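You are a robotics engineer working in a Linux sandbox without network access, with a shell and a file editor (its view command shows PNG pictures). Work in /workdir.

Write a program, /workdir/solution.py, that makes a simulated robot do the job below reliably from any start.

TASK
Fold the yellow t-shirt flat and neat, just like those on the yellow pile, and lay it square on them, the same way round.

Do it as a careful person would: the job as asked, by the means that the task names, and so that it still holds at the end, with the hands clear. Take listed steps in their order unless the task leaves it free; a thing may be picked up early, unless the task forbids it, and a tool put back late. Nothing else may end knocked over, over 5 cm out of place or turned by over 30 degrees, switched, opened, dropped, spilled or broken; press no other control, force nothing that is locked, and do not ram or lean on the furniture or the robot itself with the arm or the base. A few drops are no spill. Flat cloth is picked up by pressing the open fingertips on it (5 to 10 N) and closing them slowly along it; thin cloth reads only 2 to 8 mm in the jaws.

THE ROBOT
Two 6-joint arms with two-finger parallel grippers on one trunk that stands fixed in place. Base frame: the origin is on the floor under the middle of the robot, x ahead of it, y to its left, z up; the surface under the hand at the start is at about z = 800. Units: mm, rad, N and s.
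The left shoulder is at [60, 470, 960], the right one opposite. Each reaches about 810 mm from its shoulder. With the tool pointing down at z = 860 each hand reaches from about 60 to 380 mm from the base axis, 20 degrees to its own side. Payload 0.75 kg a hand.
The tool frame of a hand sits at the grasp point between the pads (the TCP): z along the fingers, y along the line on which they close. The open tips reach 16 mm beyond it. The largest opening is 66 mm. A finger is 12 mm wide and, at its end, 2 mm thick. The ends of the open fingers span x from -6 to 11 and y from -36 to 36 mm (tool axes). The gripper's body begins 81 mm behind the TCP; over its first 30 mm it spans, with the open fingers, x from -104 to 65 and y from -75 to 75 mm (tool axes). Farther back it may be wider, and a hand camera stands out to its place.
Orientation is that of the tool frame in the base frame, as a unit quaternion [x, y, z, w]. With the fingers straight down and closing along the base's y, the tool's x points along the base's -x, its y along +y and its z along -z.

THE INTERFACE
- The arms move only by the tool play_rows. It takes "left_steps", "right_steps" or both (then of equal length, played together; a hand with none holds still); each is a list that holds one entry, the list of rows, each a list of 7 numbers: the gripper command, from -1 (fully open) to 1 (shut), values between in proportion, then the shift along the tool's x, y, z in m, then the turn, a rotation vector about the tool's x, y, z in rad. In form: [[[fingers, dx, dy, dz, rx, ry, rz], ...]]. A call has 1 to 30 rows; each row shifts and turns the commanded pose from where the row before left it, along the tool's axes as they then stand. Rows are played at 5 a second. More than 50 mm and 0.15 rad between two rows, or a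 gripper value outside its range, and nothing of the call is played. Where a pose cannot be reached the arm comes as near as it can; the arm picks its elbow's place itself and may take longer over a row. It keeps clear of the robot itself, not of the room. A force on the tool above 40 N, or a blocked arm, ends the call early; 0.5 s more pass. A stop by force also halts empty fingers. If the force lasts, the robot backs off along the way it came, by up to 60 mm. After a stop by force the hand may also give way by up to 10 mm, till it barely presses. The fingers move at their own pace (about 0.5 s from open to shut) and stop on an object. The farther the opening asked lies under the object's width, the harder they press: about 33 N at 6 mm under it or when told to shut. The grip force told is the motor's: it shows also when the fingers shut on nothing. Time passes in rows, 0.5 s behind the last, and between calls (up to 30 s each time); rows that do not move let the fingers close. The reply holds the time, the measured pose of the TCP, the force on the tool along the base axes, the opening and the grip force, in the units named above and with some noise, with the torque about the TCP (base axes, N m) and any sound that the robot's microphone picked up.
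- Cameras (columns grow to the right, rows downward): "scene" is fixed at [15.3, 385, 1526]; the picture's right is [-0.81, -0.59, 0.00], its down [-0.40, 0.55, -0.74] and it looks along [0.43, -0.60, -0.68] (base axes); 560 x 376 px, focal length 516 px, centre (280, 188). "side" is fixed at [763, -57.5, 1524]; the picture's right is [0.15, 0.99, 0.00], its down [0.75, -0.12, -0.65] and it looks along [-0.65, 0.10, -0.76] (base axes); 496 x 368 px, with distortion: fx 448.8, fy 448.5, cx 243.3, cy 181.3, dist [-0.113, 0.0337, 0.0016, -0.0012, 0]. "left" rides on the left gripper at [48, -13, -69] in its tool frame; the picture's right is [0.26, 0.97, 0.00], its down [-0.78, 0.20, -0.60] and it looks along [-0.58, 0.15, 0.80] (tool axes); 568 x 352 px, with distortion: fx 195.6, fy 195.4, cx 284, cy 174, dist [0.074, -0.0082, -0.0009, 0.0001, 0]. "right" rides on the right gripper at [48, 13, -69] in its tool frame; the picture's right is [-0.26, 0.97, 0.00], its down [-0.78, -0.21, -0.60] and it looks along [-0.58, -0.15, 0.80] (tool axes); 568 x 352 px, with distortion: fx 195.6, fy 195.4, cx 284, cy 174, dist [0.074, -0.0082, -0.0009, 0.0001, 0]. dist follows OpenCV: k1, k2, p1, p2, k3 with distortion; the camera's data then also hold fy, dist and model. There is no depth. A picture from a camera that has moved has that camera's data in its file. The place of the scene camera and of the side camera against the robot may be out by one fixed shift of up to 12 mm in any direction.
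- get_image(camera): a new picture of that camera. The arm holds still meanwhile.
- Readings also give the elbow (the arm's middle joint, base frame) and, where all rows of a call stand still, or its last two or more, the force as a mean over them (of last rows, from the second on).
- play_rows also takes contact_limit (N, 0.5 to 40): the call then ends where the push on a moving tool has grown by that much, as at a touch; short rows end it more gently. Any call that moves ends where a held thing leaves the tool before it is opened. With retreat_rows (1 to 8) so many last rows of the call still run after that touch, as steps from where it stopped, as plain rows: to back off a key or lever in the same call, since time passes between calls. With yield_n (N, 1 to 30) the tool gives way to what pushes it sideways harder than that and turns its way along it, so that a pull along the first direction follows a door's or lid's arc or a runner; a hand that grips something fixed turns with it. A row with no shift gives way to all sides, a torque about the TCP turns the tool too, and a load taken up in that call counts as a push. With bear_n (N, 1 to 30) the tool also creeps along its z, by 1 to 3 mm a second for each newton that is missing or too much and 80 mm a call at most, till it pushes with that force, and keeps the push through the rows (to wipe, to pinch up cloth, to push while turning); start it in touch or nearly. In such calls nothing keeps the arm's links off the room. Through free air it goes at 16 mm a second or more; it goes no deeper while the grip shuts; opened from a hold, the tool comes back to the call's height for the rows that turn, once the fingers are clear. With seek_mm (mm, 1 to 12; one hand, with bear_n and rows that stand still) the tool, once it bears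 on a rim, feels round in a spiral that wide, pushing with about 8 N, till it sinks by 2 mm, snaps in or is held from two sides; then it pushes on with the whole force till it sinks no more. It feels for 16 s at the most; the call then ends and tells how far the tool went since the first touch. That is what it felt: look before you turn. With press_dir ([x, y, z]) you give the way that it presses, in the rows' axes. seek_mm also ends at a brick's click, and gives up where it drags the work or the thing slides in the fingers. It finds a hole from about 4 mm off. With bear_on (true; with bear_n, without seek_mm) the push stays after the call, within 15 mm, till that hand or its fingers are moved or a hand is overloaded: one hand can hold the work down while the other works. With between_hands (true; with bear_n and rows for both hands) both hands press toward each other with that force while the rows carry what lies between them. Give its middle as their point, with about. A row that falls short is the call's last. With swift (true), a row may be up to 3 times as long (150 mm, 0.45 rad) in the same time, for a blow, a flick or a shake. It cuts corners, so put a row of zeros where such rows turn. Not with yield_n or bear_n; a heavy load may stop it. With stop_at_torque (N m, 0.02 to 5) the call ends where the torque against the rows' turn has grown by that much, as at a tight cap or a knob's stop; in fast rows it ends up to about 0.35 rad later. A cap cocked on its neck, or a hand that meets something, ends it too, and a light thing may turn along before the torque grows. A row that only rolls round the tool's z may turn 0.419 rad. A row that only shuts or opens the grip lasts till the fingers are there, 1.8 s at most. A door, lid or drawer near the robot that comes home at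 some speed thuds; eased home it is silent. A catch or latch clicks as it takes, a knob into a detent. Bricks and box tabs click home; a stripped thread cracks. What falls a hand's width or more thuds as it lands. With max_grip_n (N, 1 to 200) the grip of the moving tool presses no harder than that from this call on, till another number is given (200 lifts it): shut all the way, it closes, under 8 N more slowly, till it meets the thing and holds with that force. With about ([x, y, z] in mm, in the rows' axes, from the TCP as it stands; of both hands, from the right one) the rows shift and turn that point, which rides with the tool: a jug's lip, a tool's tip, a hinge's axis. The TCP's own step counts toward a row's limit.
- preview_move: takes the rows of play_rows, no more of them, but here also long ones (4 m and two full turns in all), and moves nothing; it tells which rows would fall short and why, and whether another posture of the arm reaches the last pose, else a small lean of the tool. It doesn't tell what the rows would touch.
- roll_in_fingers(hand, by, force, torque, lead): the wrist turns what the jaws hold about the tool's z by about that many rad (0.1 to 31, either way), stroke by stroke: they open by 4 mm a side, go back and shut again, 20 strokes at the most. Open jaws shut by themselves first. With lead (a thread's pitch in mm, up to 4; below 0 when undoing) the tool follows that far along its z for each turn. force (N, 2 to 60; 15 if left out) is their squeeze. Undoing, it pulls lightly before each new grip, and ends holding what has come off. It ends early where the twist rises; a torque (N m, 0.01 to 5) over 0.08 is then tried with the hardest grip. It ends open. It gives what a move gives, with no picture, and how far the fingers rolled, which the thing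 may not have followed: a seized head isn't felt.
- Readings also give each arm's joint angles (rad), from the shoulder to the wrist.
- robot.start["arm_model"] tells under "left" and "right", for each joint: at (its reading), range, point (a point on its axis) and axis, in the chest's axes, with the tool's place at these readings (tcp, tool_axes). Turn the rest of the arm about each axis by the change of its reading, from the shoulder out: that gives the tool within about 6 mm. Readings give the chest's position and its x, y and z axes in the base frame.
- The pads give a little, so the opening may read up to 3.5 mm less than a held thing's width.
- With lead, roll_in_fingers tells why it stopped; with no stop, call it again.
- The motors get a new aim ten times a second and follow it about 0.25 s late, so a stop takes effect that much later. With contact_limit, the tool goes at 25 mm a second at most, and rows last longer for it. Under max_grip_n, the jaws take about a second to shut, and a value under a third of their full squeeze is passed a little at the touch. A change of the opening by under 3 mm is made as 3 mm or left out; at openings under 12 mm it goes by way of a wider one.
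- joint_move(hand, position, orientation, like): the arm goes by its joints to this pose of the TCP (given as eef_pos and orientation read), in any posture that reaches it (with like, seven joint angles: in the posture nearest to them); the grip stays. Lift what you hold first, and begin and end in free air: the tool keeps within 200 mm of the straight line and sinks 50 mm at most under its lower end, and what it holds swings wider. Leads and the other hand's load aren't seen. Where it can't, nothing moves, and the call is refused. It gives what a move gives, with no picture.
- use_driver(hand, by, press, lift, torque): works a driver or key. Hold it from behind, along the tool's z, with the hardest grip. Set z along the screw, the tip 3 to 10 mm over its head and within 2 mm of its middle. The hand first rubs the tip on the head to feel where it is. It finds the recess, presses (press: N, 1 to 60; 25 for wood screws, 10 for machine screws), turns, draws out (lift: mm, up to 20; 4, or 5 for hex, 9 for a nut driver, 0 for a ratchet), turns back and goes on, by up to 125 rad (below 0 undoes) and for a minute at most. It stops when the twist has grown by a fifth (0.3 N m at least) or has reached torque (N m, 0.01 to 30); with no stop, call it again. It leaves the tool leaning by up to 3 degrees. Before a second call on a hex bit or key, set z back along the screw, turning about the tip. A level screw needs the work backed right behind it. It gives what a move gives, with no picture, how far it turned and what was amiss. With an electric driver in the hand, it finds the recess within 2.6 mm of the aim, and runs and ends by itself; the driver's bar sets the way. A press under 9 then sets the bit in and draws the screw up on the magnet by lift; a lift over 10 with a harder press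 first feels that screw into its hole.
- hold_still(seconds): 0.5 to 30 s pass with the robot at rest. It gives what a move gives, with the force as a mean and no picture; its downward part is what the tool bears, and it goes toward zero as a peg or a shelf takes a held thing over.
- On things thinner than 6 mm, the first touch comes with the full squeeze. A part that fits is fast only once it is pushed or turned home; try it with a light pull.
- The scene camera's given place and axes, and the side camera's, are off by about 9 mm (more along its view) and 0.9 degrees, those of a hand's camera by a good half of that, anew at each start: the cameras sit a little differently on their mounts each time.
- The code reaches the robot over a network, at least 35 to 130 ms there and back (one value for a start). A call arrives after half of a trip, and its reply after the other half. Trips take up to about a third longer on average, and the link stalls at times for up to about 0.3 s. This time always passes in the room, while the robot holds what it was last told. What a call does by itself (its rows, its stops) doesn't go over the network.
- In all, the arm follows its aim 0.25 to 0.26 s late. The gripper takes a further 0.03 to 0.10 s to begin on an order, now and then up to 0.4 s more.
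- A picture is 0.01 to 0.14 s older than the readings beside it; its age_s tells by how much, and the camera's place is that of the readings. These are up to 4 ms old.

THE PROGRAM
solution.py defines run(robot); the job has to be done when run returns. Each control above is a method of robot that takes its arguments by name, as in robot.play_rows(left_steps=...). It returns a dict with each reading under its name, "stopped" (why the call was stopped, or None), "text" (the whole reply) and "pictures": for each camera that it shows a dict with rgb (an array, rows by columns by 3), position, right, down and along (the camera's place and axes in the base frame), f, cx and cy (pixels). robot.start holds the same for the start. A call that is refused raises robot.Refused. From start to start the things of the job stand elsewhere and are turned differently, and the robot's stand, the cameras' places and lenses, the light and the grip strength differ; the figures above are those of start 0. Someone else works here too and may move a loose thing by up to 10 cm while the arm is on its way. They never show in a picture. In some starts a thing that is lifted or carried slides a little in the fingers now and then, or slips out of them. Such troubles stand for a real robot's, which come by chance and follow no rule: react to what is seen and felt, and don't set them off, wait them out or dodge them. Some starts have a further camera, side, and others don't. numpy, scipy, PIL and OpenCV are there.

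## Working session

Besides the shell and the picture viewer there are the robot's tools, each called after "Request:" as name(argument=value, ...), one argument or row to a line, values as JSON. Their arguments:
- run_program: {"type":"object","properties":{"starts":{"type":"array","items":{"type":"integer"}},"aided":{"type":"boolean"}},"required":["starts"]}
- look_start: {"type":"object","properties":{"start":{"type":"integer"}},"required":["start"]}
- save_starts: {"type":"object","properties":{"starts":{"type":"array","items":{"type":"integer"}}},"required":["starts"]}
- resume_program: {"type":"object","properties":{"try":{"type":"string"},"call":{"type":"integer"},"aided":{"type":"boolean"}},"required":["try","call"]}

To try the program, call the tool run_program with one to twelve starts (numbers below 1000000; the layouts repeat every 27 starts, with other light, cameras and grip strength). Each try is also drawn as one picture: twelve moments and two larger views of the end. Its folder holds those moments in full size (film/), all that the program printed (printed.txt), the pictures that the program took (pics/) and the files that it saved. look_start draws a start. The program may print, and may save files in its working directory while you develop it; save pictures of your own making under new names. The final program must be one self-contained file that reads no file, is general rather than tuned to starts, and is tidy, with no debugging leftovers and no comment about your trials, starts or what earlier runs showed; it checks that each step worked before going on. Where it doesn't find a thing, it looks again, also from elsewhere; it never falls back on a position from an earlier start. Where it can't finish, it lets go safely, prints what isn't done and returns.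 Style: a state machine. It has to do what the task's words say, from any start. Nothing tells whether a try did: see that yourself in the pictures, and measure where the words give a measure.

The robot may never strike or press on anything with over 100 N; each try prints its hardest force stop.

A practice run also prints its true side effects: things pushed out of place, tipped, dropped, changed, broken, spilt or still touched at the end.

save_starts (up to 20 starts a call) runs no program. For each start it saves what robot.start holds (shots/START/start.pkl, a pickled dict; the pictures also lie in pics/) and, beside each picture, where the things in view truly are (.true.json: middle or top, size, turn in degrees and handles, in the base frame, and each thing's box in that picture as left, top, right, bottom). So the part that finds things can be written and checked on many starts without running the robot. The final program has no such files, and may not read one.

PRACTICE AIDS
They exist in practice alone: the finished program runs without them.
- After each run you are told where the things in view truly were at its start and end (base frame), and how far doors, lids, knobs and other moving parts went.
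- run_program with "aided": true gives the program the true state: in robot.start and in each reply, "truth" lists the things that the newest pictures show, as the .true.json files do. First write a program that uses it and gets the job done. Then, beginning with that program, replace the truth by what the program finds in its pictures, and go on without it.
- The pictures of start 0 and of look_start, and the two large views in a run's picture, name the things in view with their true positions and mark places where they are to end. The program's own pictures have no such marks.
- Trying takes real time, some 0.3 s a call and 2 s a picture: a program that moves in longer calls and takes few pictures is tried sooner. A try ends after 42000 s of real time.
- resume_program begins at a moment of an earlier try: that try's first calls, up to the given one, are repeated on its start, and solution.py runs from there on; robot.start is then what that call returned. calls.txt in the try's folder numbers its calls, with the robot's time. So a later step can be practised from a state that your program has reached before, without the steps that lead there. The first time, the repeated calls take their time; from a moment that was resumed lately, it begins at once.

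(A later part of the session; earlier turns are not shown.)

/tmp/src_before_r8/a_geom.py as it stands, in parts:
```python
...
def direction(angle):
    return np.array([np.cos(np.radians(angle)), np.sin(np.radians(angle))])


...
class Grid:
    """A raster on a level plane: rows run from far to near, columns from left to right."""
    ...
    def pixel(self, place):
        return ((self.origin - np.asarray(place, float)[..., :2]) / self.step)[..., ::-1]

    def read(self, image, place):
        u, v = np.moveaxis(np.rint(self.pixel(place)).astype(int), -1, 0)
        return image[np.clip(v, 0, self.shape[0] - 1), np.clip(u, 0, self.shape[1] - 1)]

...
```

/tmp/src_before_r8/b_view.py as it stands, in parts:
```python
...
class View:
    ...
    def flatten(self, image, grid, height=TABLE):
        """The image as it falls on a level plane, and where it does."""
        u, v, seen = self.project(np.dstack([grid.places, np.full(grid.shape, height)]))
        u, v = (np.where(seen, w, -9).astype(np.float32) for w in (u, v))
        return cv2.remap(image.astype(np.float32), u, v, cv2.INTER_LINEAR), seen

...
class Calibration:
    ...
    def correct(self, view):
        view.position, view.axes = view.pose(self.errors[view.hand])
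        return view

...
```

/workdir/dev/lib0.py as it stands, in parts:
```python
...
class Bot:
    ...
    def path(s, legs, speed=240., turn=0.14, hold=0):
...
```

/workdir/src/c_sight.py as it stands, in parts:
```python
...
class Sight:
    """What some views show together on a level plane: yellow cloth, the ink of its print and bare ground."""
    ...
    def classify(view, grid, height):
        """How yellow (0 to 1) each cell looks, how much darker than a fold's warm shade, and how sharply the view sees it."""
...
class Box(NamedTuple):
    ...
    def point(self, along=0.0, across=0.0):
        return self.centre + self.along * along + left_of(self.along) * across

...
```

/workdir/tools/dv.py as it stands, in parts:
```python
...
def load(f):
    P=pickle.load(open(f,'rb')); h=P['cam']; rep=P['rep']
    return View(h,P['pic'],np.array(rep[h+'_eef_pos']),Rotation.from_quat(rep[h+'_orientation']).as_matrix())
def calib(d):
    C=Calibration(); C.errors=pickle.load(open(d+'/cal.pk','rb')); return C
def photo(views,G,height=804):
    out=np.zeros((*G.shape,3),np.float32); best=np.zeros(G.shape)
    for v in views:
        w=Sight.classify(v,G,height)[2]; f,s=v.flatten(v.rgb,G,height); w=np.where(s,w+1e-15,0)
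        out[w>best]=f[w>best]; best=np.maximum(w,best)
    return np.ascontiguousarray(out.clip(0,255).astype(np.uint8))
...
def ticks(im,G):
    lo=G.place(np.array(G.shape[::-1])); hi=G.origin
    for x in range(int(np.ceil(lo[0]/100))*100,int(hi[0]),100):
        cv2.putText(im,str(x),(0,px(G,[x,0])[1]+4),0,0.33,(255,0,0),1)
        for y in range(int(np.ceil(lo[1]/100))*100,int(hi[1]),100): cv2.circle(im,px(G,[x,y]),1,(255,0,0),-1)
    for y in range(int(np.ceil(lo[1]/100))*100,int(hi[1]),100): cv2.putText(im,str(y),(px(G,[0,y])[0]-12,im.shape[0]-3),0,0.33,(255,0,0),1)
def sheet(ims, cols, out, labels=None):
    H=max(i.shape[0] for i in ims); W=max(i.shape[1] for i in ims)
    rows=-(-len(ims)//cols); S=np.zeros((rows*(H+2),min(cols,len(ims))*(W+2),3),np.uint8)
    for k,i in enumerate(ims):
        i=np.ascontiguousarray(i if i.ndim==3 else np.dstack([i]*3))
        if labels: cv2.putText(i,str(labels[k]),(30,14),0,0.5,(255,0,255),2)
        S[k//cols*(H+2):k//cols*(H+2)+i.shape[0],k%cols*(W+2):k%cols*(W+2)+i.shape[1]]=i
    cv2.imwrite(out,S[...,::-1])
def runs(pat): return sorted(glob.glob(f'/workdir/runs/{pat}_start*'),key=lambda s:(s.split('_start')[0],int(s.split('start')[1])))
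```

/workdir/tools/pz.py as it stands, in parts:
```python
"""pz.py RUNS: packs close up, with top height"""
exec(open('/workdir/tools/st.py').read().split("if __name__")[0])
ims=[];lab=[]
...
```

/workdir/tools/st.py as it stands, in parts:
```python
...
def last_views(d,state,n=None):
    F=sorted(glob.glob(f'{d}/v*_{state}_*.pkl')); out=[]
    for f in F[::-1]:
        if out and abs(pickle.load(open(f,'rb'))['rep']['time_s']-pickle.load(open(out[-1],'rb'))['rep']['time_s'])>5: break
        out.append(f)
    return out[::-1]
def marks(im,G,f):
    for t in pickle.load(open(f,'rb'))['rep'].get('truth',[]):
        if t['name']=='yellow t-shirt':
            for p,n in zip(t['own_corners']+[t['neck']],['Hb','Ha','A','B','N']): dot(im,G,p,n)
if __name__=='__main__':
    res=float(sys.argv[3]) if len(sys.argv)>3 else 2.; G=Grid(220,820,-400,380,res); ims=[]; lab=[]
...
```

View /workdir/view/a.png

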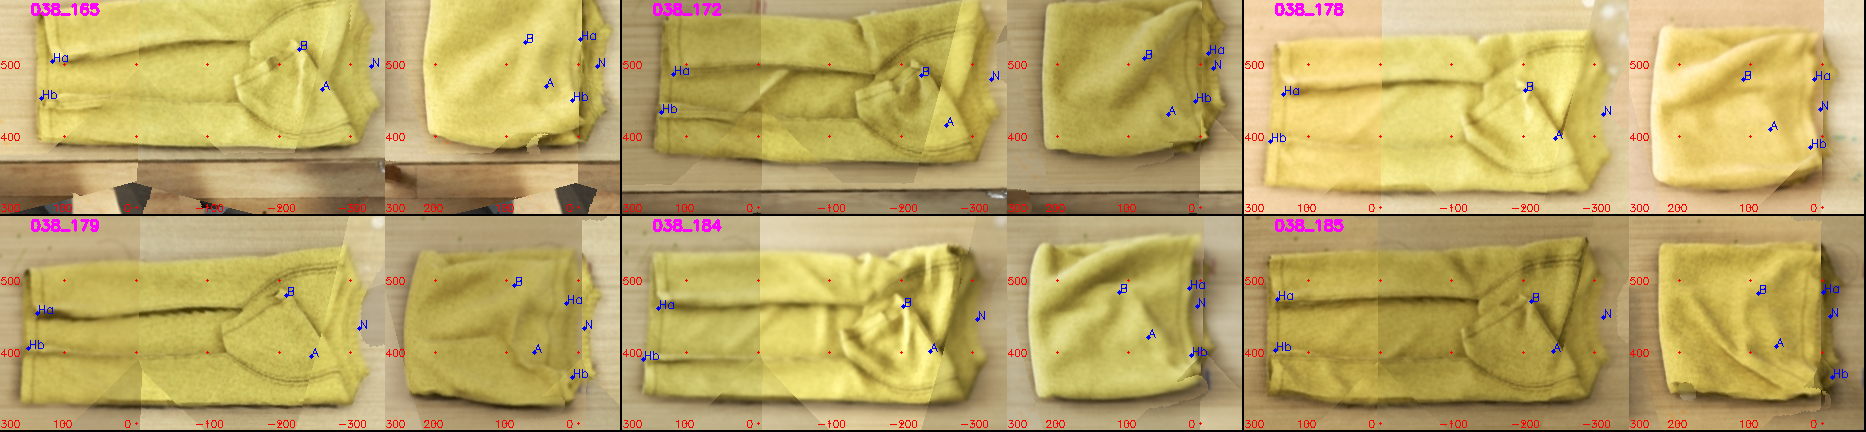

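```bash
cd /workdir; export OMP_NUM_THREADS=1; cat > tools/fz2.py <<'EOF'
"""fz2.py RUNS: final stack, the inspect view from the left, rectified, with the pile's true outline"""
exec(open('/workdir/tools/st.py').read().split("if __name__")[0])
ims=[];lab=[]
for R in sys.argv[1].split(','):
  for d in runs(R):
    F=last_views(d,'inspect')
    if not F: continue
    C=calib(d); V=[C.correct(load(f)) for f in F]
    T=[t for f in F for t in pickle.load(open(f,'rb'))['rep'].get('truth',[]) if 'folded' in t['name'] and t['centre'][2]>830]
    c=np.array(T[-1]['centre'][:2]) if T else np.array([400,-180.]); G=Grid(c[0]-160,c[0]+160,c[1]-150,c[1]+165,0.72)
    for v in V[-2:]:
        im=photo([v],G,865); ticks(im,G); marks(im,G,F[-1])
        if T:
            B=Box(c,direction(T[-1]['yaw']+90),244,215); P=np.array([B.point(a*122,b*107.5) for a,b in((1,1),(1,-1),(-1,-1),(-1,1))])
            cv2.polylines(im,[np.rint(G.pixel(P)).astype(np.int32)],True,(255,0,0),1)
        ims.append(im); lab.append(d.split('/')[-1].replace('start',''))
sheet(ims,4,'/workdir/view/a.png',lab)
EOF
python3 tools/fz2.py 038; awk '/^== stack/,/^== inspect/' runs/038_start185/log.txt | cut -c1-200
```

```text
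== stack call 129 t 196.1
   truth [[364, -14, 802], [484, -2, 804], [408, 64, 807], [482, 90, 818]] neck [450.0, -11.0, 802.0] top 841.0 corners [[350, 206, 804], [343, -10, 828], [563, -1, 811], [559, 218, 819]]
   board truth [396.0, -193.0, 804.0] 2.0 top [397.0, -186.0, 840.0] -87.0 seen (array([ 394. , -188.2]), 3)
  #130 rows=6 t=198.1 dt=2.0 wall=3259
      l [348, 24, 849, -60, 7, 4] err=[ 2.2 -1.2  6.8] F=[-0.9  1.7  0.7] open=65.9   
  #131 rows=3 t=199.3 dt=1.2 wall=3276
      l [346, 27, 796, -60, 7, 4] err=[ 3.6 -3.2  9.3] F=[ 1.  -0.1  2.1] open=65.9   
  #132 rows=10 t=201.9 dt=2.6 wall=3376
      l [378, 47, 788, -60, 18, 10] err=[  1.  -10.1  17.4] F=[-3.9  1.4 10.8] open=6.8   
  #133 rows=3 t=203.1 dt=1.2 wall=3422
      l [378, 47, 832, -60, 18, 10] err=[-0.2 -4.6  5.4] F=[ 0.3 -0.1 -2.1] open=6.5   
      peek truth [[394, -2, 836], [474, -7, 804], [403, 63, 811], [474, 84, 817]] neck [440.0, -14.0, 802.0] top 874.0
  #135 rows=4 t=204.6 dt=1.5 wall=3483
      l [360, 42, 826, -60, 40, -13] err=[ 1.3 -1.4  2.1] F=[ 1.6 -4.3 -2. ] open=6.5   
      peek truth [[371, -2, 841], [475, -8, 804], [401, 60, 807], [474, 84, 818]] neck [440.0, -16.0, 806.0] top 866.0
  #137 rows=6 t=206.5 dt=1.9 wall=3555
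      l [360, 42, 826, -60, 40, -13] err=[ 0.5 -1.6  2.5] F=[ 0.2 -3.1 -1.8] open=6.5
      r [525, 1, 854, 0, 24, 8] err=[-1.7  0.8  3.9] F=[1.9 1.5 0.2] open=65.9   
  #138 rows=3 t=207.7 dt=1.2 wall=3596
      l [360, 42, 826, -60, 40, -13] err=[-0.  -0.9  1.9] F=[ 0.4 -0.2  0.9] open=6.5
      r [523, -1, 801, 0, 24, 8] err=[-0.9  2.   7.5] F=[-1.4 -0.8  4.3] open=65.9   
  #139 rows=10 t=210.5 dt=2.8 wall=3683
      l [360, 42, 826, -60, 40, -13] err=[-0.3 -0.9  1.7] F=[-0.3 -0.3  0.7] open=6.5
      r [520, 35, 791, 0, 24, 21] err=[ 6.2  2.3 17.9] F=[0.  0.2 8.4] open=6.5   
      peek truth [[371, -2, 839], [484, 8, 824], [403, 59, 806], [476, 84, 819]] neck [453.0, 1.0, 825.0] top 866.0
  #141 rows=3 t=211.8 dt=1.3 wall=3732
      l [360, 42, 826, -60, 40, -13] err=[-0.4 -0.8  1.6] F=[ 0.7 -0.3  1. ] open=6.5
      r [520, 35, 832, 0, 24, 21] err=[ 0.7 -1.9  1.7] F=[-1.4 -2.  -2.1] open=6.5   
      peek truth [[370, -1, 839], [475, 4, 846], [402, 59, 806], [476, 82, 817]] neck [446.0, -6.0, 828.0] top 866.0
  #143 rows=24 t=217.3 dt=5.5 wall=3923
      l [260, -112, 1079, -86, 3, -48] err=[ 1.3 -1.3  5.4] F=[-2.9  4.  -2.2] open=6.1
      r [271, -269, 1088, -86, -1, 12] err=[-3.   0.1  1.2] F=[1.9 2.5 1.6] open=6.1   
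      peek truth [[251, -145, 1107], [253, -234, 1126], [254, -149, 1040], [273, -204, 984]] neck [233.0, -203.0, 1093.0] top 1130.0
  #145 rows=17 t=221.4 dt=4.1 wall=4053
      l [448, -99, 885, -26, -19, -61] err=[ 1.7 -1.8  6.3] F=[ 1.1 -0.2  0.3] open=6.1
      r [467, -256, 887, -86, -31, 10] err=[-0.4  0.6  1.6] F=[-5.8 -2.4 -0.9] open=6.1   
      peek truth [[490, -123, 906], [482, -221, 924], [417, -142, 863], [371, -192, 856]] neck [462.0, -187.0, 912.0] top 924.0
  #147 rows=7 t=223.4 dt=2.0 wall=4103
      l [469, -29, 971, -26, -19, -61] err=[-0.7 -2.   4.6] F=[-0.3  0.2 -1.2] open=28.1
      r [537, -278, 973, -86, -18, 15] err=[2.2 1.8 2.6] F=[-0.7 -0.4 -1.6] open=28.1   
== inspect call 147 t 223.4
```

View /workdir/view/a.png

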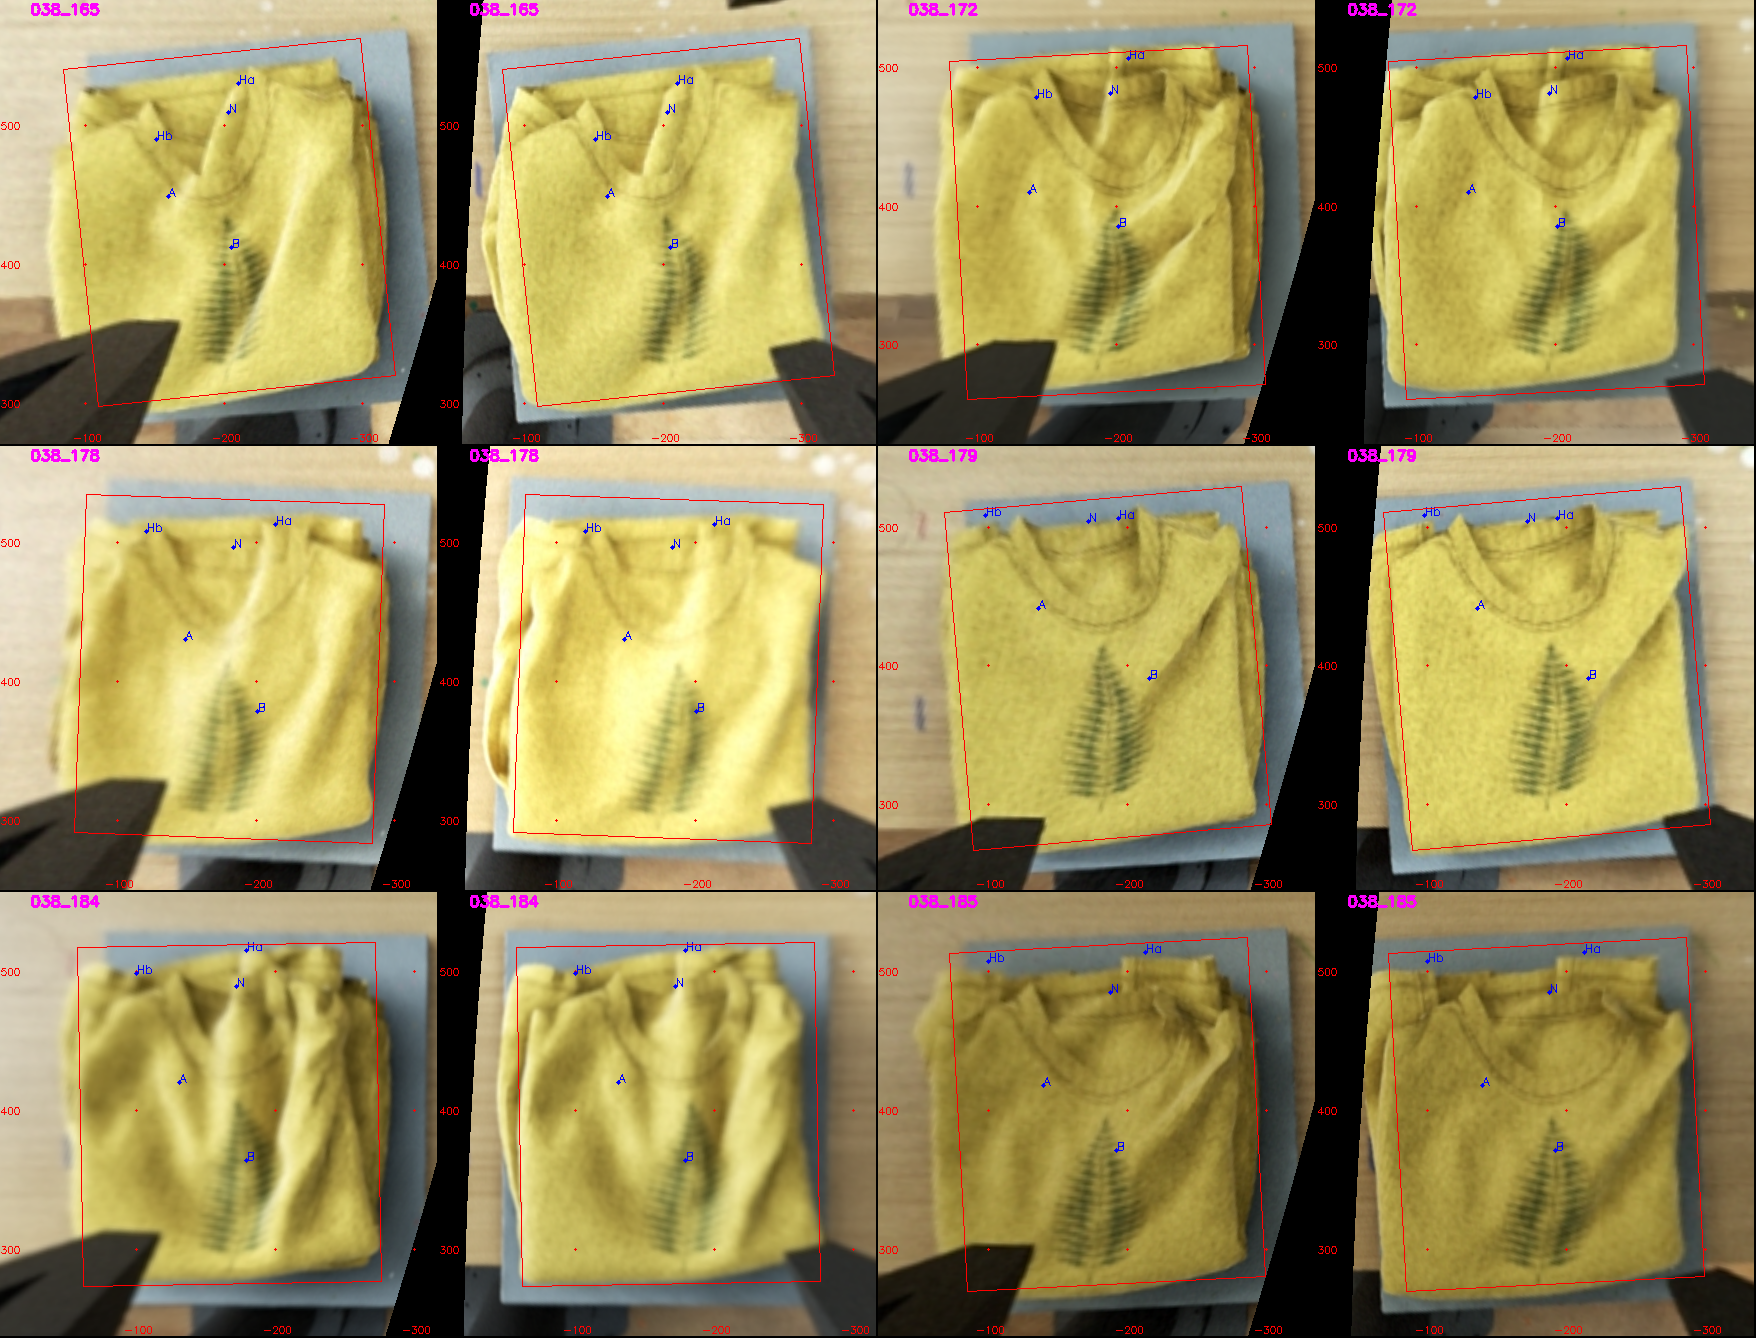

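```bash
cd /workdir; export OMP_NUM_THREADS=1; head -60 runs/038_start202/log.txt | cut -c1-200; grep -n -A6 -B8 "force on the tool" runs/038_start202/log.txt | cut -c1-200 | tail -22
```

```text
== calibrate call 0 t 0.0
   truth [[481, -135, 801], [508, -199, 801], [435, -292, 804], [438, -210, 801]] neck [445.0, -199.0, 859.0] top 892.0 corners [[398, -136, 820], [448, -317, 805], [588, -257, 810], [470, -97, 844]]
  #1 rows=4 t=1.4 dt=1.4 wall=6
      l [310, 135, 1165, 0, 6, -8] err=[-0.2  1.9  4.3] F=[-0.6  0.1 -2.2] open=66.1
      r [310, -135, 1165, 0, 6, 8] err=[-0.2 -1.3  2.2] F=[-1.9 -3.2 -4.8] open=66.1   
  #4 rows=8 t=3.9 dt=2.5 wall=18
      l [420, 200, 1090, -90, 0, 0] err=[-0.4  1.2  3.9] F=[-1.8  1.2 -1.7] open=66.1
      r [420, -200, 1090, 90, 0, 0] err=[-0.6  0.8  2.1] F=[-3.7 -1.8 -2.1] open=66.1   
  #7 rows=7 t=6.1 dt=2.2 wall=30
      l [420, 200, 1190, -165, 24, -18] err=[0.8 2.9 0.8] F=[ 2.9 -2.7  2.6] open=66.1
      r [420, -200, 1190, 165, 24, 18] err=[ 1.4  1.1 -0.9] F=[3.1 3.6 2.8] open=66.1   
  #10 rows=11 t=9.1 dt=3.0 wall=47
      l [460, 160, 1000, -30, 0, 0] err=[0.4 0.2 4.7] F=[-4.9  4.2 -2.4] open=66.1
      r [460, -160, 1000, 30, 0, 0] err=[ 0.3 -0.4  1.9] F=[-2.6 -2.3 -1.4] open=66.1   
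  #13 rows=7 t=11.3 dt=2.2 wall=59
      l [400, 240, 1060, 50, 0, 0] err=[-0.2  1.   1.3] F=[ 3.2 -3.1  1.5] open=66.1
      r [400, -240, 1060, -50, 0, 0] err=[0.3 0.7 0.4] F=[3.  2.9 1.7] open=66.1   
  #16 rows=6 t=13.3 dt=2.0 wall=72
      l [380, 560, 1090, 0, 0, 0] err=[-0.9  2.5 -3.4] F=[-1.9 -2.1 -2.2] open=66.1
      r [380, -560, 1090, 0, 0, 0] err=[ 1.  -1.6 -0.9] F=[-2.7  0.9 -2.9] open=66.1   
== pick_up call 18 t 13.3
   truth [[481, -135, 801], [508, -199, 801], [435, -292, 804], [438, -210, 801]] neck [445.0, -199.0, 859.0] top 892.0 corners [[398, -136, 820], [448, -317, 805], [588, -257, 810], [470, -97, 844]]
   board truth [467.0, -686.0, 804.0] -1.0 top [468.0, -679.0, 840.0] -90.0 seen (array([ 462., -682.]), -2)
  #19 rows=9 t=22.3 dt=9.0 wall=128
      l [326, 330, 1100, 0, 0, 0] err=[-1.4  1.2  2.1] F=[-1.7  1.8 -2.1] open=66.1
      r [369, -210, 1070, 0, 0, 0] err=[-1.9 -0.2  3.2] F=[-2.1 -3.  -1.9] open=66.1   
  #21 rows=8 t=24.6 dt=2.3 wall=140
      r [489, -285, 1070, 90, 0, 0] err=[0.7 0.4 2.1] F=[-5.6 -2.3 -3. ] open=66.1   
  #23 rows=13 t=27.9 dt=3.3 wall=156
      r [489, -175, 1070, -80, 5, 3] err=[0.6 0.5 2.6] F=[-4.9 -4.5 -3.5] open=66.1   
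  #25 rows=11 t=31.1 dt=3.2 wall=173
      l [457, 175, 860, 70, 0, 0] err=[ 0.3 -0.6  5.5] F=[-0.2 -0.5  1.8] open=61.6
      r [326, -330, 1100, 0, 0, 0] err=[-0.   1.6 -1.2] F=[2.  0.8 0.8] open=66.1   
  #26 rows=3 t=32.9 dt=1.8 wall=183
      l [454, 177, 792, 70, 0, 0] err=[ 0.4 -3.3  9.8] F=[-4.1  4.  18. ] open=60.2   
  #27 rows=7 t=34.9 dt=2.0 wall=194
      l [470, 171, 796, 70, 0, 0] err=[-6.  -3.9  5.5] F=[-8.8  4.8  7.9] open=0.0   
  #28 rows=2 t=36.0 dt=1.1 wall=200
      l [460, 174, 860, 70, 0, 0] err=[-0.2 -0.5  3.7] F=[ 3.8 -1.7 -1.1] open=65.8   
  #29 rows=3 t=37.2 dt=1.2 wall=206
      l [458, 176, 792, 70, 0, 0] err=[-0.3 -1.7  9.7] F=[-1.6  3.4 16.7] open=66.1   
  #30 rows=7 t=39.3 dt=2.1 wall=217
      l [476, 169, 796, 70, 0, 0] err=[-6.3 -1.9  5.9] F=[-9.4  5.4 10.2] open=0.0   
  #31 rows=2 t=40.3 dt=1.0 wall=224
      l [467, 171, 860, 70, 0, 0] err=[ 1.2 -2.5  3.2] F=[ 4.  -3.  -0.5] open=66.1   
  #32 rows=3 t=41.5 dt=1.2 wall=230
      l [464, 173, 792, 70, 0, 0] err=[-0.6 -1.6  9.7] F=[-1.1  0.9 17.8] open=66.1   
  #33 rows=7 t=43.5 dt=2.0 wall=241
      l [483, 166, 796, 70, 0, 0] err=[-6.5 -2.6  5.7] F=[-8.5  6.1  6.3] open=0.0   
TROUBLE in pick_up
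== recover call 33 t 43.5
   truth [[481, -135, 801], [508, -199, 801], [435, -292, 804], [438, -210, 801]] neck [445.0, -199.0, 859.0] top 892.0 corners [[398, -136, 820], [448, -317, 805], [588, -257, 810], [470, -97, 844]]
   board truth [467.0, -686.0, 804.0] -1.0 top [468.0, -679.0, 840.0] -90.0 seen (array([ 462., -682.]), -2)
  #34 rows=13 t=46.9 dt=3.4 wall=257
      l [330, 420, 1130, 0, 0, 0] err=[ 0.2  2.4 -1.7] F=[ 3.  -1.6  1.3] open=65.8
      r [330, -420, 1130, 0, 0, 0] err=[ 1.2 -0.  -1.4] F=[ 0.5  0.1 -1.7] open=66.1   
== assess call 34 t 46.9
   truth [[481, -135, 801], [508, -199, 801], [435, -292, 804], [438, -210, 801]] neck [445.0, -199.0, 859.0] top 892.0 corners [[398, -136, 820], [448, -317, 805], [588, -257, 810], [470, -97, 844]]
   board truth [467.0, -686.0, 804.0] -1.0 top [468.0, -679.0, 840.0] -90.0 seen (array([ 462., -682.]), -2)
  #35 rows=6 t=48.7 dt=1.8 wall=265
205-      r [456, -298, 1070, 0, 0, 0] err=[1.8 1.3 1.7] F=[-4.4 -1.8 -2.3] open=66.1   
206-  #109 rows=8 t=156.0 dt=2.3 wall=762
207-      r [560, -373, 1070, 90, 2, 0] err=[1.6 0.9 2.6] F=[-6.2 -1.  -3.2] open=66.1   
208-  #111 rows=13 t=159.3 dt=3.3 wall=775
209-      r [560, -263, 1070, -80, 9, 4] err=[2.7 0.8 2.9] F=[-5.6 -2.3 -3.3] open=66.1   
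210-  #113 rows=5 t=161.4 dt=2.1 wall=783
211-      r [547, -408, 860, -52, 0, 0] err=[2.3 3.9 2.4] F=[ 1.2 -0.6  2.1] open=59.6   
212-  #114 rows=3 t=163.2 dt=1.8 wall=789
213:      r [543, -408, 792, -52, 0, 0] err=[ 2.8  2.8 10.1] F=[-2.4  0.4  6.5] open=60.2 ['stopped in row 3 (right hand): the force on the tool passed its limit at 40 N (the readings are from after t
214-TROUBLE in pick_up
215-== recover call 114 t 163.2
216-   truth [[481, -135, 801], [508, -199, 801], [435, -292, 804], [438, -210, 801]] neck [445.0, -199.0, 859.0] top 892.0 corners [[398, -136, 820], [448, -317, 805], [588, -257, 810], [470, -97, 84
217-   board truth [467.0, -686.0, 804.0] -1.0 top [468.0, -679.0, 840.0] -90.0 seen (array([ 462., -682.]), -2)
```

View /workdir/runs/038_start202/film.png

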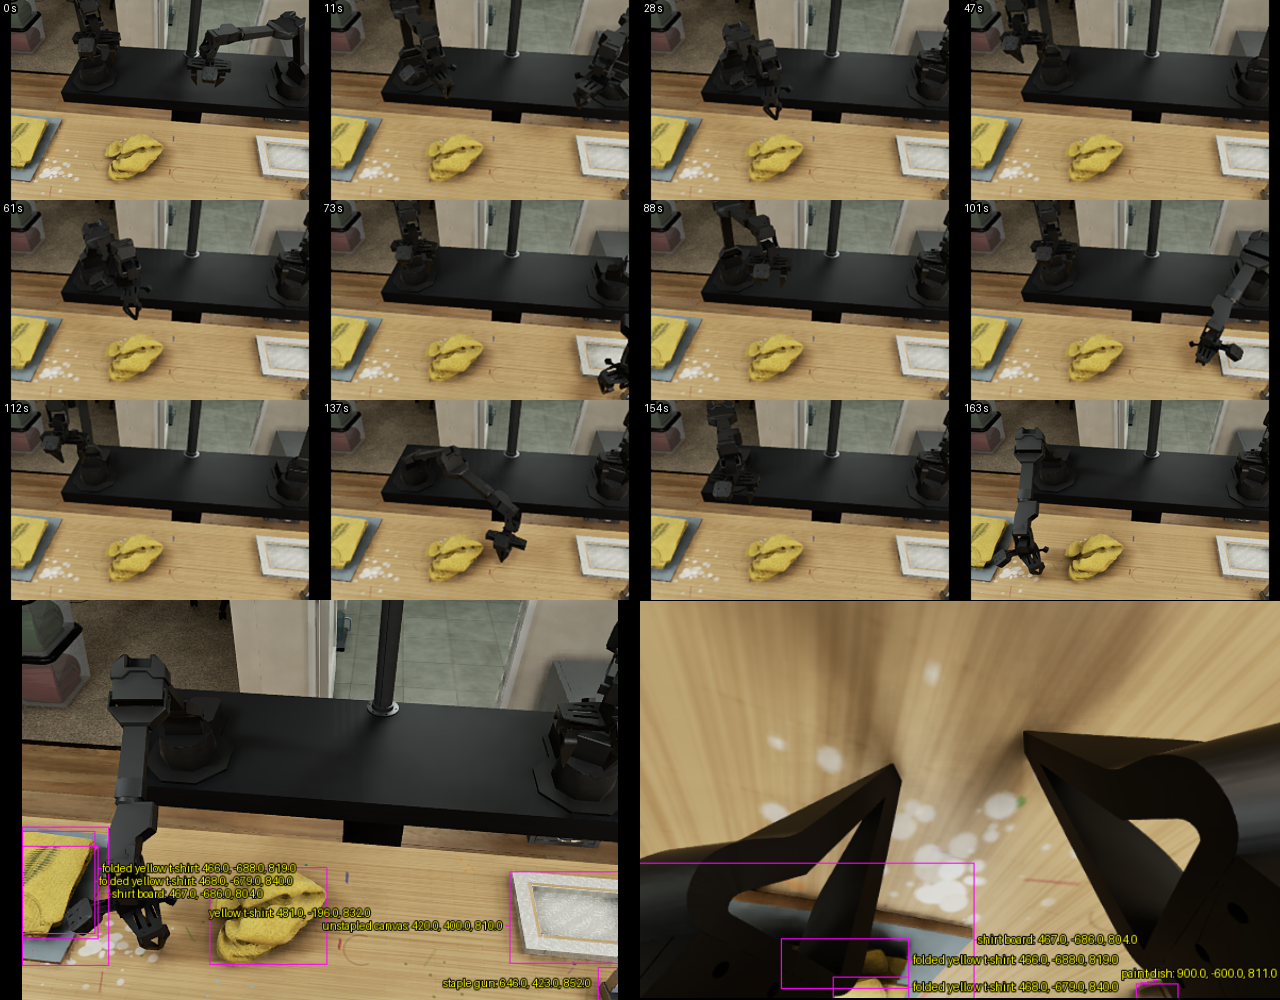

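```bash
cd /workdir; export OMP_NUM_THREADS=1; sed -n 1,40p tools/st.py; ls runs/038_start202/v0[12]*; cat > /tmp/q.py <<'EOF'
exec(open('/workdir/tools/st.py').read().split("if __name__")[0])
d='/workdir/runs/038_start202'; C=calib(d)
F=sorted(glob.glob(d+'/v*.pkl'))[12:18]
G=Grid(230,810,-520,460,2.0); ims=[];lab=[]
for f in F:
    v=C.correct(load(f)); y,ink,w=Sight.classify(v,G,804)
    smooth = cv2.GaussianBlur(v.rgb, (0, 0), 0.6); tone = np.log(smooth + 8); hue = (tone - np.log(290 - smooth)) @ (-1.5, 2.5, -1.0)
    fl,seen=v.flatten(hue,G,804); s=w>0
    print(os.path.basename(f), np.percentile(fl[s],[1,5,20,40,60,80,90,95,99]).round(2).tolist())
    ims+= [cv2.resize(v.rgb.astype(np.uint8),(490,290)), photo([v],G,804), np.dstack([(y*s*255).astype(np.uint8)]*3)]; lab+=[os.path.basename(f),'','']
sheet(ims,3,'/workdir/view/a.png',lab)
EOF
python3 /tmp/q.py
```

```text
"""st.py RUN state[,state] [res]: ortho photo of the last survey views made in these states"""
exec(open('/workdir/tools/dv.py').read())
def last_views(d,state,n=None):
    F=sorted(glob.glob(f'{d}/v*_{state}_*.pkl')); out=[]
    for f in F[::-1]:
        if out and abs(pickle.load(open(f,'rb'))['rep']['time_s']-pickle.load(open(out[-1],'rb'))['rep']['time_s'])>5: break
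        out.append(f)
    return out[::-1]
def marks(im,G,f):
    for t in pickle.load(open(f,'rb'))['rep'].get('truth',[]):
        if t['name']=='yellow t-shirt':
            for p,n in zip(t['own_corners']+[t['neck']],['Hb','Ha','A','B','N']): dot(im,G,p,n)
if __name__=='__main__':
    res=float(sys.argv[3]) if len(sys.argv)>3 else 2.; G=Grid(220,820,-400,380,res); ims=[]; lab=[]
    for state in sys.argv[2].split(','):
        for d in runs(sys.argv[1]):
            F=last_views(d,state)
            if not F: continue
            C=calib(d); V=[C.correct(load(f)) for f in F]; im=photo(V,G); ticks(im,G)
            for p in Sight(V,G).patches()[:1]: draw(im,G,p.outline)
            marks(im,G,F[-1]); ims.append(im); lab.append(d.split('/')[-1].replace('start','')+' '+state)
    sheet(ims,int(1600/G.shape[1]),'/workdir/view/a.png',lab)
runs/038_start202/v010_calibrate_right.pkl
runs/038_start202/v011_calibrate_left.pkl
runs/038_start202/v012_calibrate_right.pkl
runs/038_start202/v013_pick_up_right.pkl
runs/038_start202/v014_pick_up_right.pkl
runs/038_start202/v015_pick_up_right.pkl
runs/038_start202/v016_assess_left.pkl
runs/038_start202/v017_assess_right.pkl
runs/038_start202/v018_assess_left.pkl
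runs/038_start202/v019_assess_right.pkl
runs/038_start202/v020_pick_up_right.pkl
runs/038_start202/v021_pick_up_right.pkl
runs/038_start202/v022_pick_up_right.pkl
runs/038_start202/v023_assess_left.pkl
runs/038_start202/v024_assess_right.pkl
runs/038_start202/v025_assess_left.pkl
runs/038_start202/v026_assess_right.pkl
runs/038_start202/v027_pick_up_right.pkl
runs/038_start202/v028_pick_up_right.pkl
runs/038_start202/v029_pick_up_right.pkl
v013_pick_up_right.pkl [-0.1, -0.04, 0.05, 0.14, 0.36, 0.74, 0.93, 1.14, 2.1]
v014_pick_up_right.pkl [-0.13, -0.08, -0.0, 0.14, 0.35, 0.65, 0.89, 1.08, 2.12]
v015_pick_up_right.pkl [-0.05, 0.0, 0.08, 0.13, 0.18, 0.34, 0.88, 1.19, 1.59]
v016_assess_left.pkl [-0.12, 0.04, 0.11, 0.13, 0.14, 0.17, 0.2, 0.24, 0.78]
v017_assess_right.pkl [-0.1, -0.04, 0.05, 0.16, 0.38, 0.64, 0.82, 0.96, 1.9]
v018_assess_left.pkl [-0.03, 0.04, 0.11, 0.13, 0.14, 0.17, 0.24, 0.73, 0.86]
```

View /workdir/view/a.png

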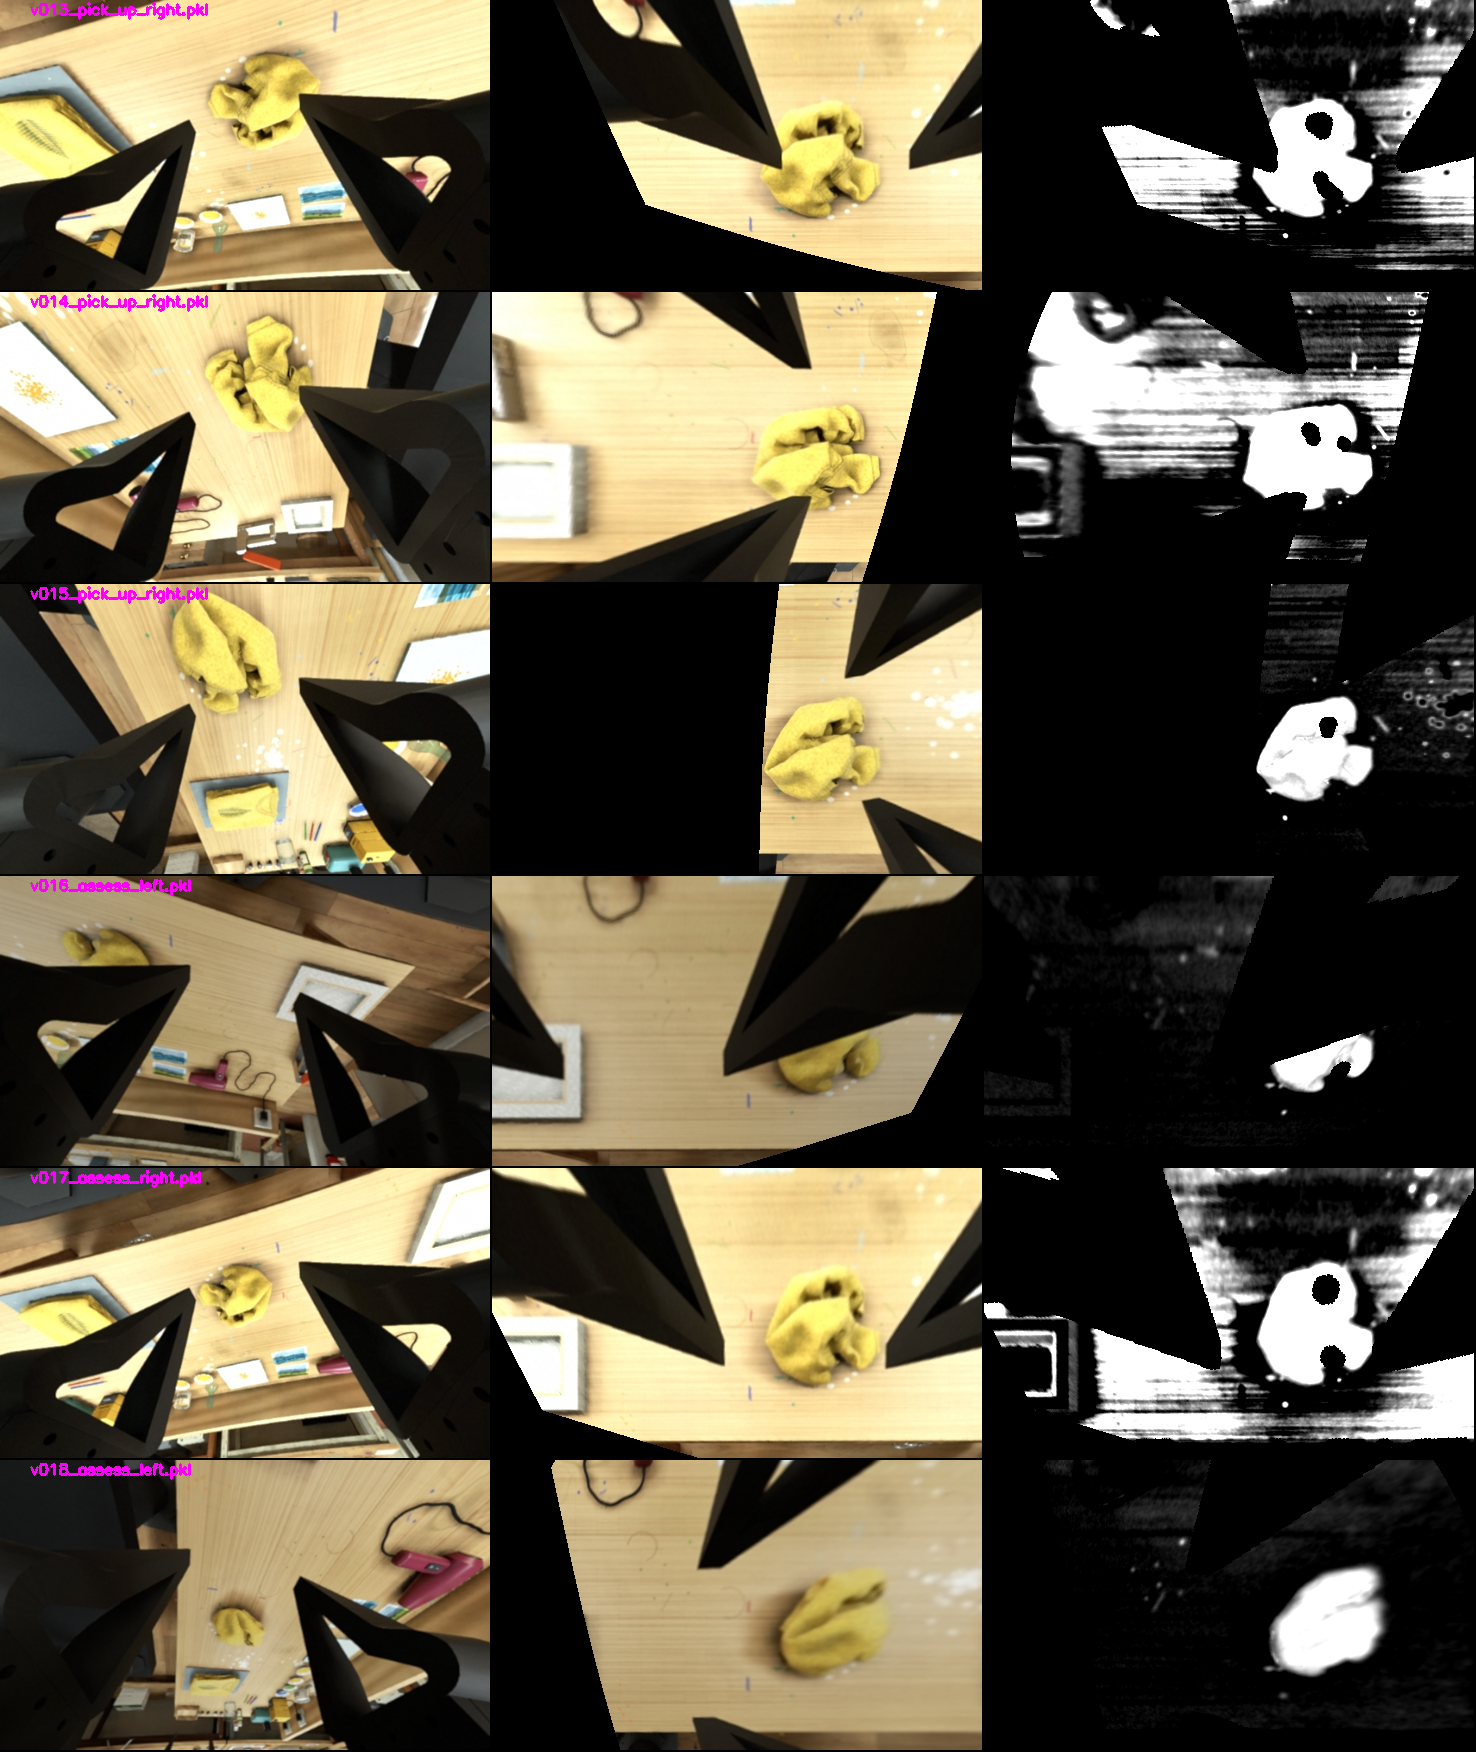

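Request:
save_starts(
  starts=[202,300,301,302,303,304,305,306,307,308,309,310,311,312,313,314,315,316,317,318],
)

```text
shots/202: start.pkl, pics/000_scene.true.json, pics/000_right.true.json, pics/000_left.true.json, pics/000_side.true.json
shots/300: start.pkl, pics/000_scene.true.json, pics/000_right.true.json, pics/000_left.true.json, pics/000_side.true.json
shots/301: start.pkl, pics/000_scene.true.json, pics/000_right.true.json, pics/000_left.true.json, pics/000_side.true.json
shots/302: start.pkl, pics/000_scene.true.json, pics/000_right.true.json, pics/000_left.true.json, pics/000_side.true.json
shots/303: start.pkl, pics/000_scene.true.json, pics/000_right.true.json, pics/000_left.true.json, pics/000_side.true.json
shots/304: start.pkl, pics/000_scene.true.json, pics/000_right.true.json, pics/000_left.true.json, pics/000_side.true.json
shots/305: start.pkl, pics/000_scene.true.json, pics/000_right.true.json, pics/000_left.true.json, pics/000_side.true.json
shots/306: start.pkl, pics/000_scene.true.json, pics/000_right.true.json, pics/000_left.true.json, pics/000_side.true.json
shots/307: start.pkl, pics/000_scene.true.json, pics/000_right.true.json, pics/000_left.true.json, pics/000_side.true.json
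shots/308: start.pkl, pics/000_scene.true.json, pics/000_right.true.json, pics/000_left.true.json, pics/000_side.true.json
shots/309: start.pkl, pics/000_scene.true.json, pics/000_right.true.json, pics/000_left.true.json, pics/000_side.true.json
shots/310: start.pkl, pics/000_scene.true.json, pics/000_right.true.json, pics/000_left.true.json, pics/000_side.true.json
shots/311: start.pkl, pics/000_scene.true.json, pics/000_right.true.json, pics/000_left.true.json, pics/000_side.true.json
shots/312: start.pkl, pics/000_scene.true.json, pics/000_right.true.json, pics/000_left.true.json, pics/000_side.true.json
shots/313: start.pkl, pics/000_scene.true.json, pics/000_right.true.json, pics/000_left.true.json, pics/000_side.true.json
shots/314: start.pkl, pics/000_scene.true.json, pics/000_right.true.json, pics/000_left.true.json, pics/000_side.true.json
shots/315: start.pkl, pics/000_scene.true.json, pics/000_right.true.json, pics/000_left.true.json, pics/000_side.true.json
shots/316: start.pkl, pics/000_scene.true.json, pics/000_right.true.json, pics/000_left.true.json, pics/000_side.true.json
shots/317: start.pkl, pics/000_scene.true.json, pics/000_right.true.json, pics/000_left.true.json, pics/000_side.true.json
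shots/318: start.pkl, pics/000_scene.true.json, pics/000_right.true.json, pics/000_left.true.json, pics/000_side.true.json
```

```bash
cd /workdir; ls shots | tr '\n' ' '; ls shots/300 shots/300/pics; cat tools/dv.py | head -50
```

```text
0 1 10 11 12 13 14 15 16 17 18 19 2 20 202 21 22 23 24 25 26 27 28 29 3 300 301 302 303 304 305 306 307 308 309 310 311 312 313 314 315 316 317 318 4 5 6 7 8 9 shots/300:
pics
start.pkl

shots/300/pics:
000_left.json
000_left.png
000_left.true.json
000_right.json
000_right.png
000_right.true.json
000_scene.json
000_scene.png
000_scene.true.json
000_side.json
000_side.png
000_side.true.json
import pickle,glob,sys,time,os,json
for _f in sorted(glob.glob('/workdir/src/[a-y]_*.py')): exec(open(_f).read())
cv2.setNumThreads(1)
np.set_printoptions(precision=1,suppress=True,linewidth=200)
def load(f):
    P=pickle.load(open(f,'rb')); h=P['cam']; rep=P['rep']
    return View(h,P['pic'],np.array(rep[h+'_eef_pos']),Rotation.from_quat(rep[h+'_orientation']).as_matrix())
def calib(d):
    C=Calibration(); C.errors=pickle.load(open(d+'/cal.pk','rb')); return C
def photo(views,G,height=804):
    out=np.zeros((*G.shape,3),np.float32); best=np.zeros(G.shape)
    for v in views:
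        w=Sight.classify(v,G,height)[2]; f,s=v.flatten(v.rgb,G,height); w=np.where(s,w+1e-15,0)
        out[w>best]=f[w>best]; best=np.maximum(w,best)
    return np.ascontiguousarray(out.clip(0,255).astype(np.uint8))
def px(G,p): return tuple(int(round(a)) for a in G.pixel(p))
def draw(im,G,poly,col=(255,0,0),closed=True): cv2.polylines(im,[np.rint(G.pixel(np.array(poly))).astype(np.int32)],closed,col,1)
def dot(im,G,p,t='',col=(0,0,255)):
    cv2.circle(im,px(G,p),2,col,-1); cv2.putText(im,t,px(G,p),0,0.4,col,1)
def ticks(im,G):
    lo=G.place(np.array(G.shape[::-1])); hi=G.origin
    for x in range(int(np.ceil(lo[0]/100))*100,int(hi[0]),100):
        cv2.putText(im,str(x),(0,px(G,[x,0])[1]+4),0,0.33,(255,0,0),1)
        for y in range(int(np.ceil(lo[1]/100))*100,int(hi[1]),100): cv2.circle(im,px(G,[x,y]),1,(255,0,0),-1)
    for y in range(int(np.ceil(lo[1]/100))*100,int(hi[1]),100): cv2.putText(im,str(y),(px(G,[0,y])[0]-12,im.shape[0]-3),0,0.33,(255,0,0),1)
def sheet(ims, cols, out, labels=None):
    H=max(i.shape[0] for i in ims); W=max(i.shape[1] for i in ims)
    rows=-(-len(ims)//cols); S=np.zeros((rows*(H+2),min(cols,len(ims))*(W+2),3),np.uint8)
    for k,i in enumerate(ims):
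        i=np.ascontiguousarray(i if i.ndim==3 else np.dstack([i]*3))
        if labels: cv2.putText(i,str(labels[k]),(30,14),0,0.5,(255,0,255),2)
        S[k//cols*(H+2):k//cols*(H+2)+i.shape[0],k%cols*(W+2):k%cols*(W+2)+i.shape[1]]=i
    cv2.imwrite(out,S[...,::-1])
def runs(pat): return sorted(glob.glob(f'/workdir/runs/{pat}_start*'),key=lambda s:(s.split('_start')[0],int(s.split('start')[1])))
```

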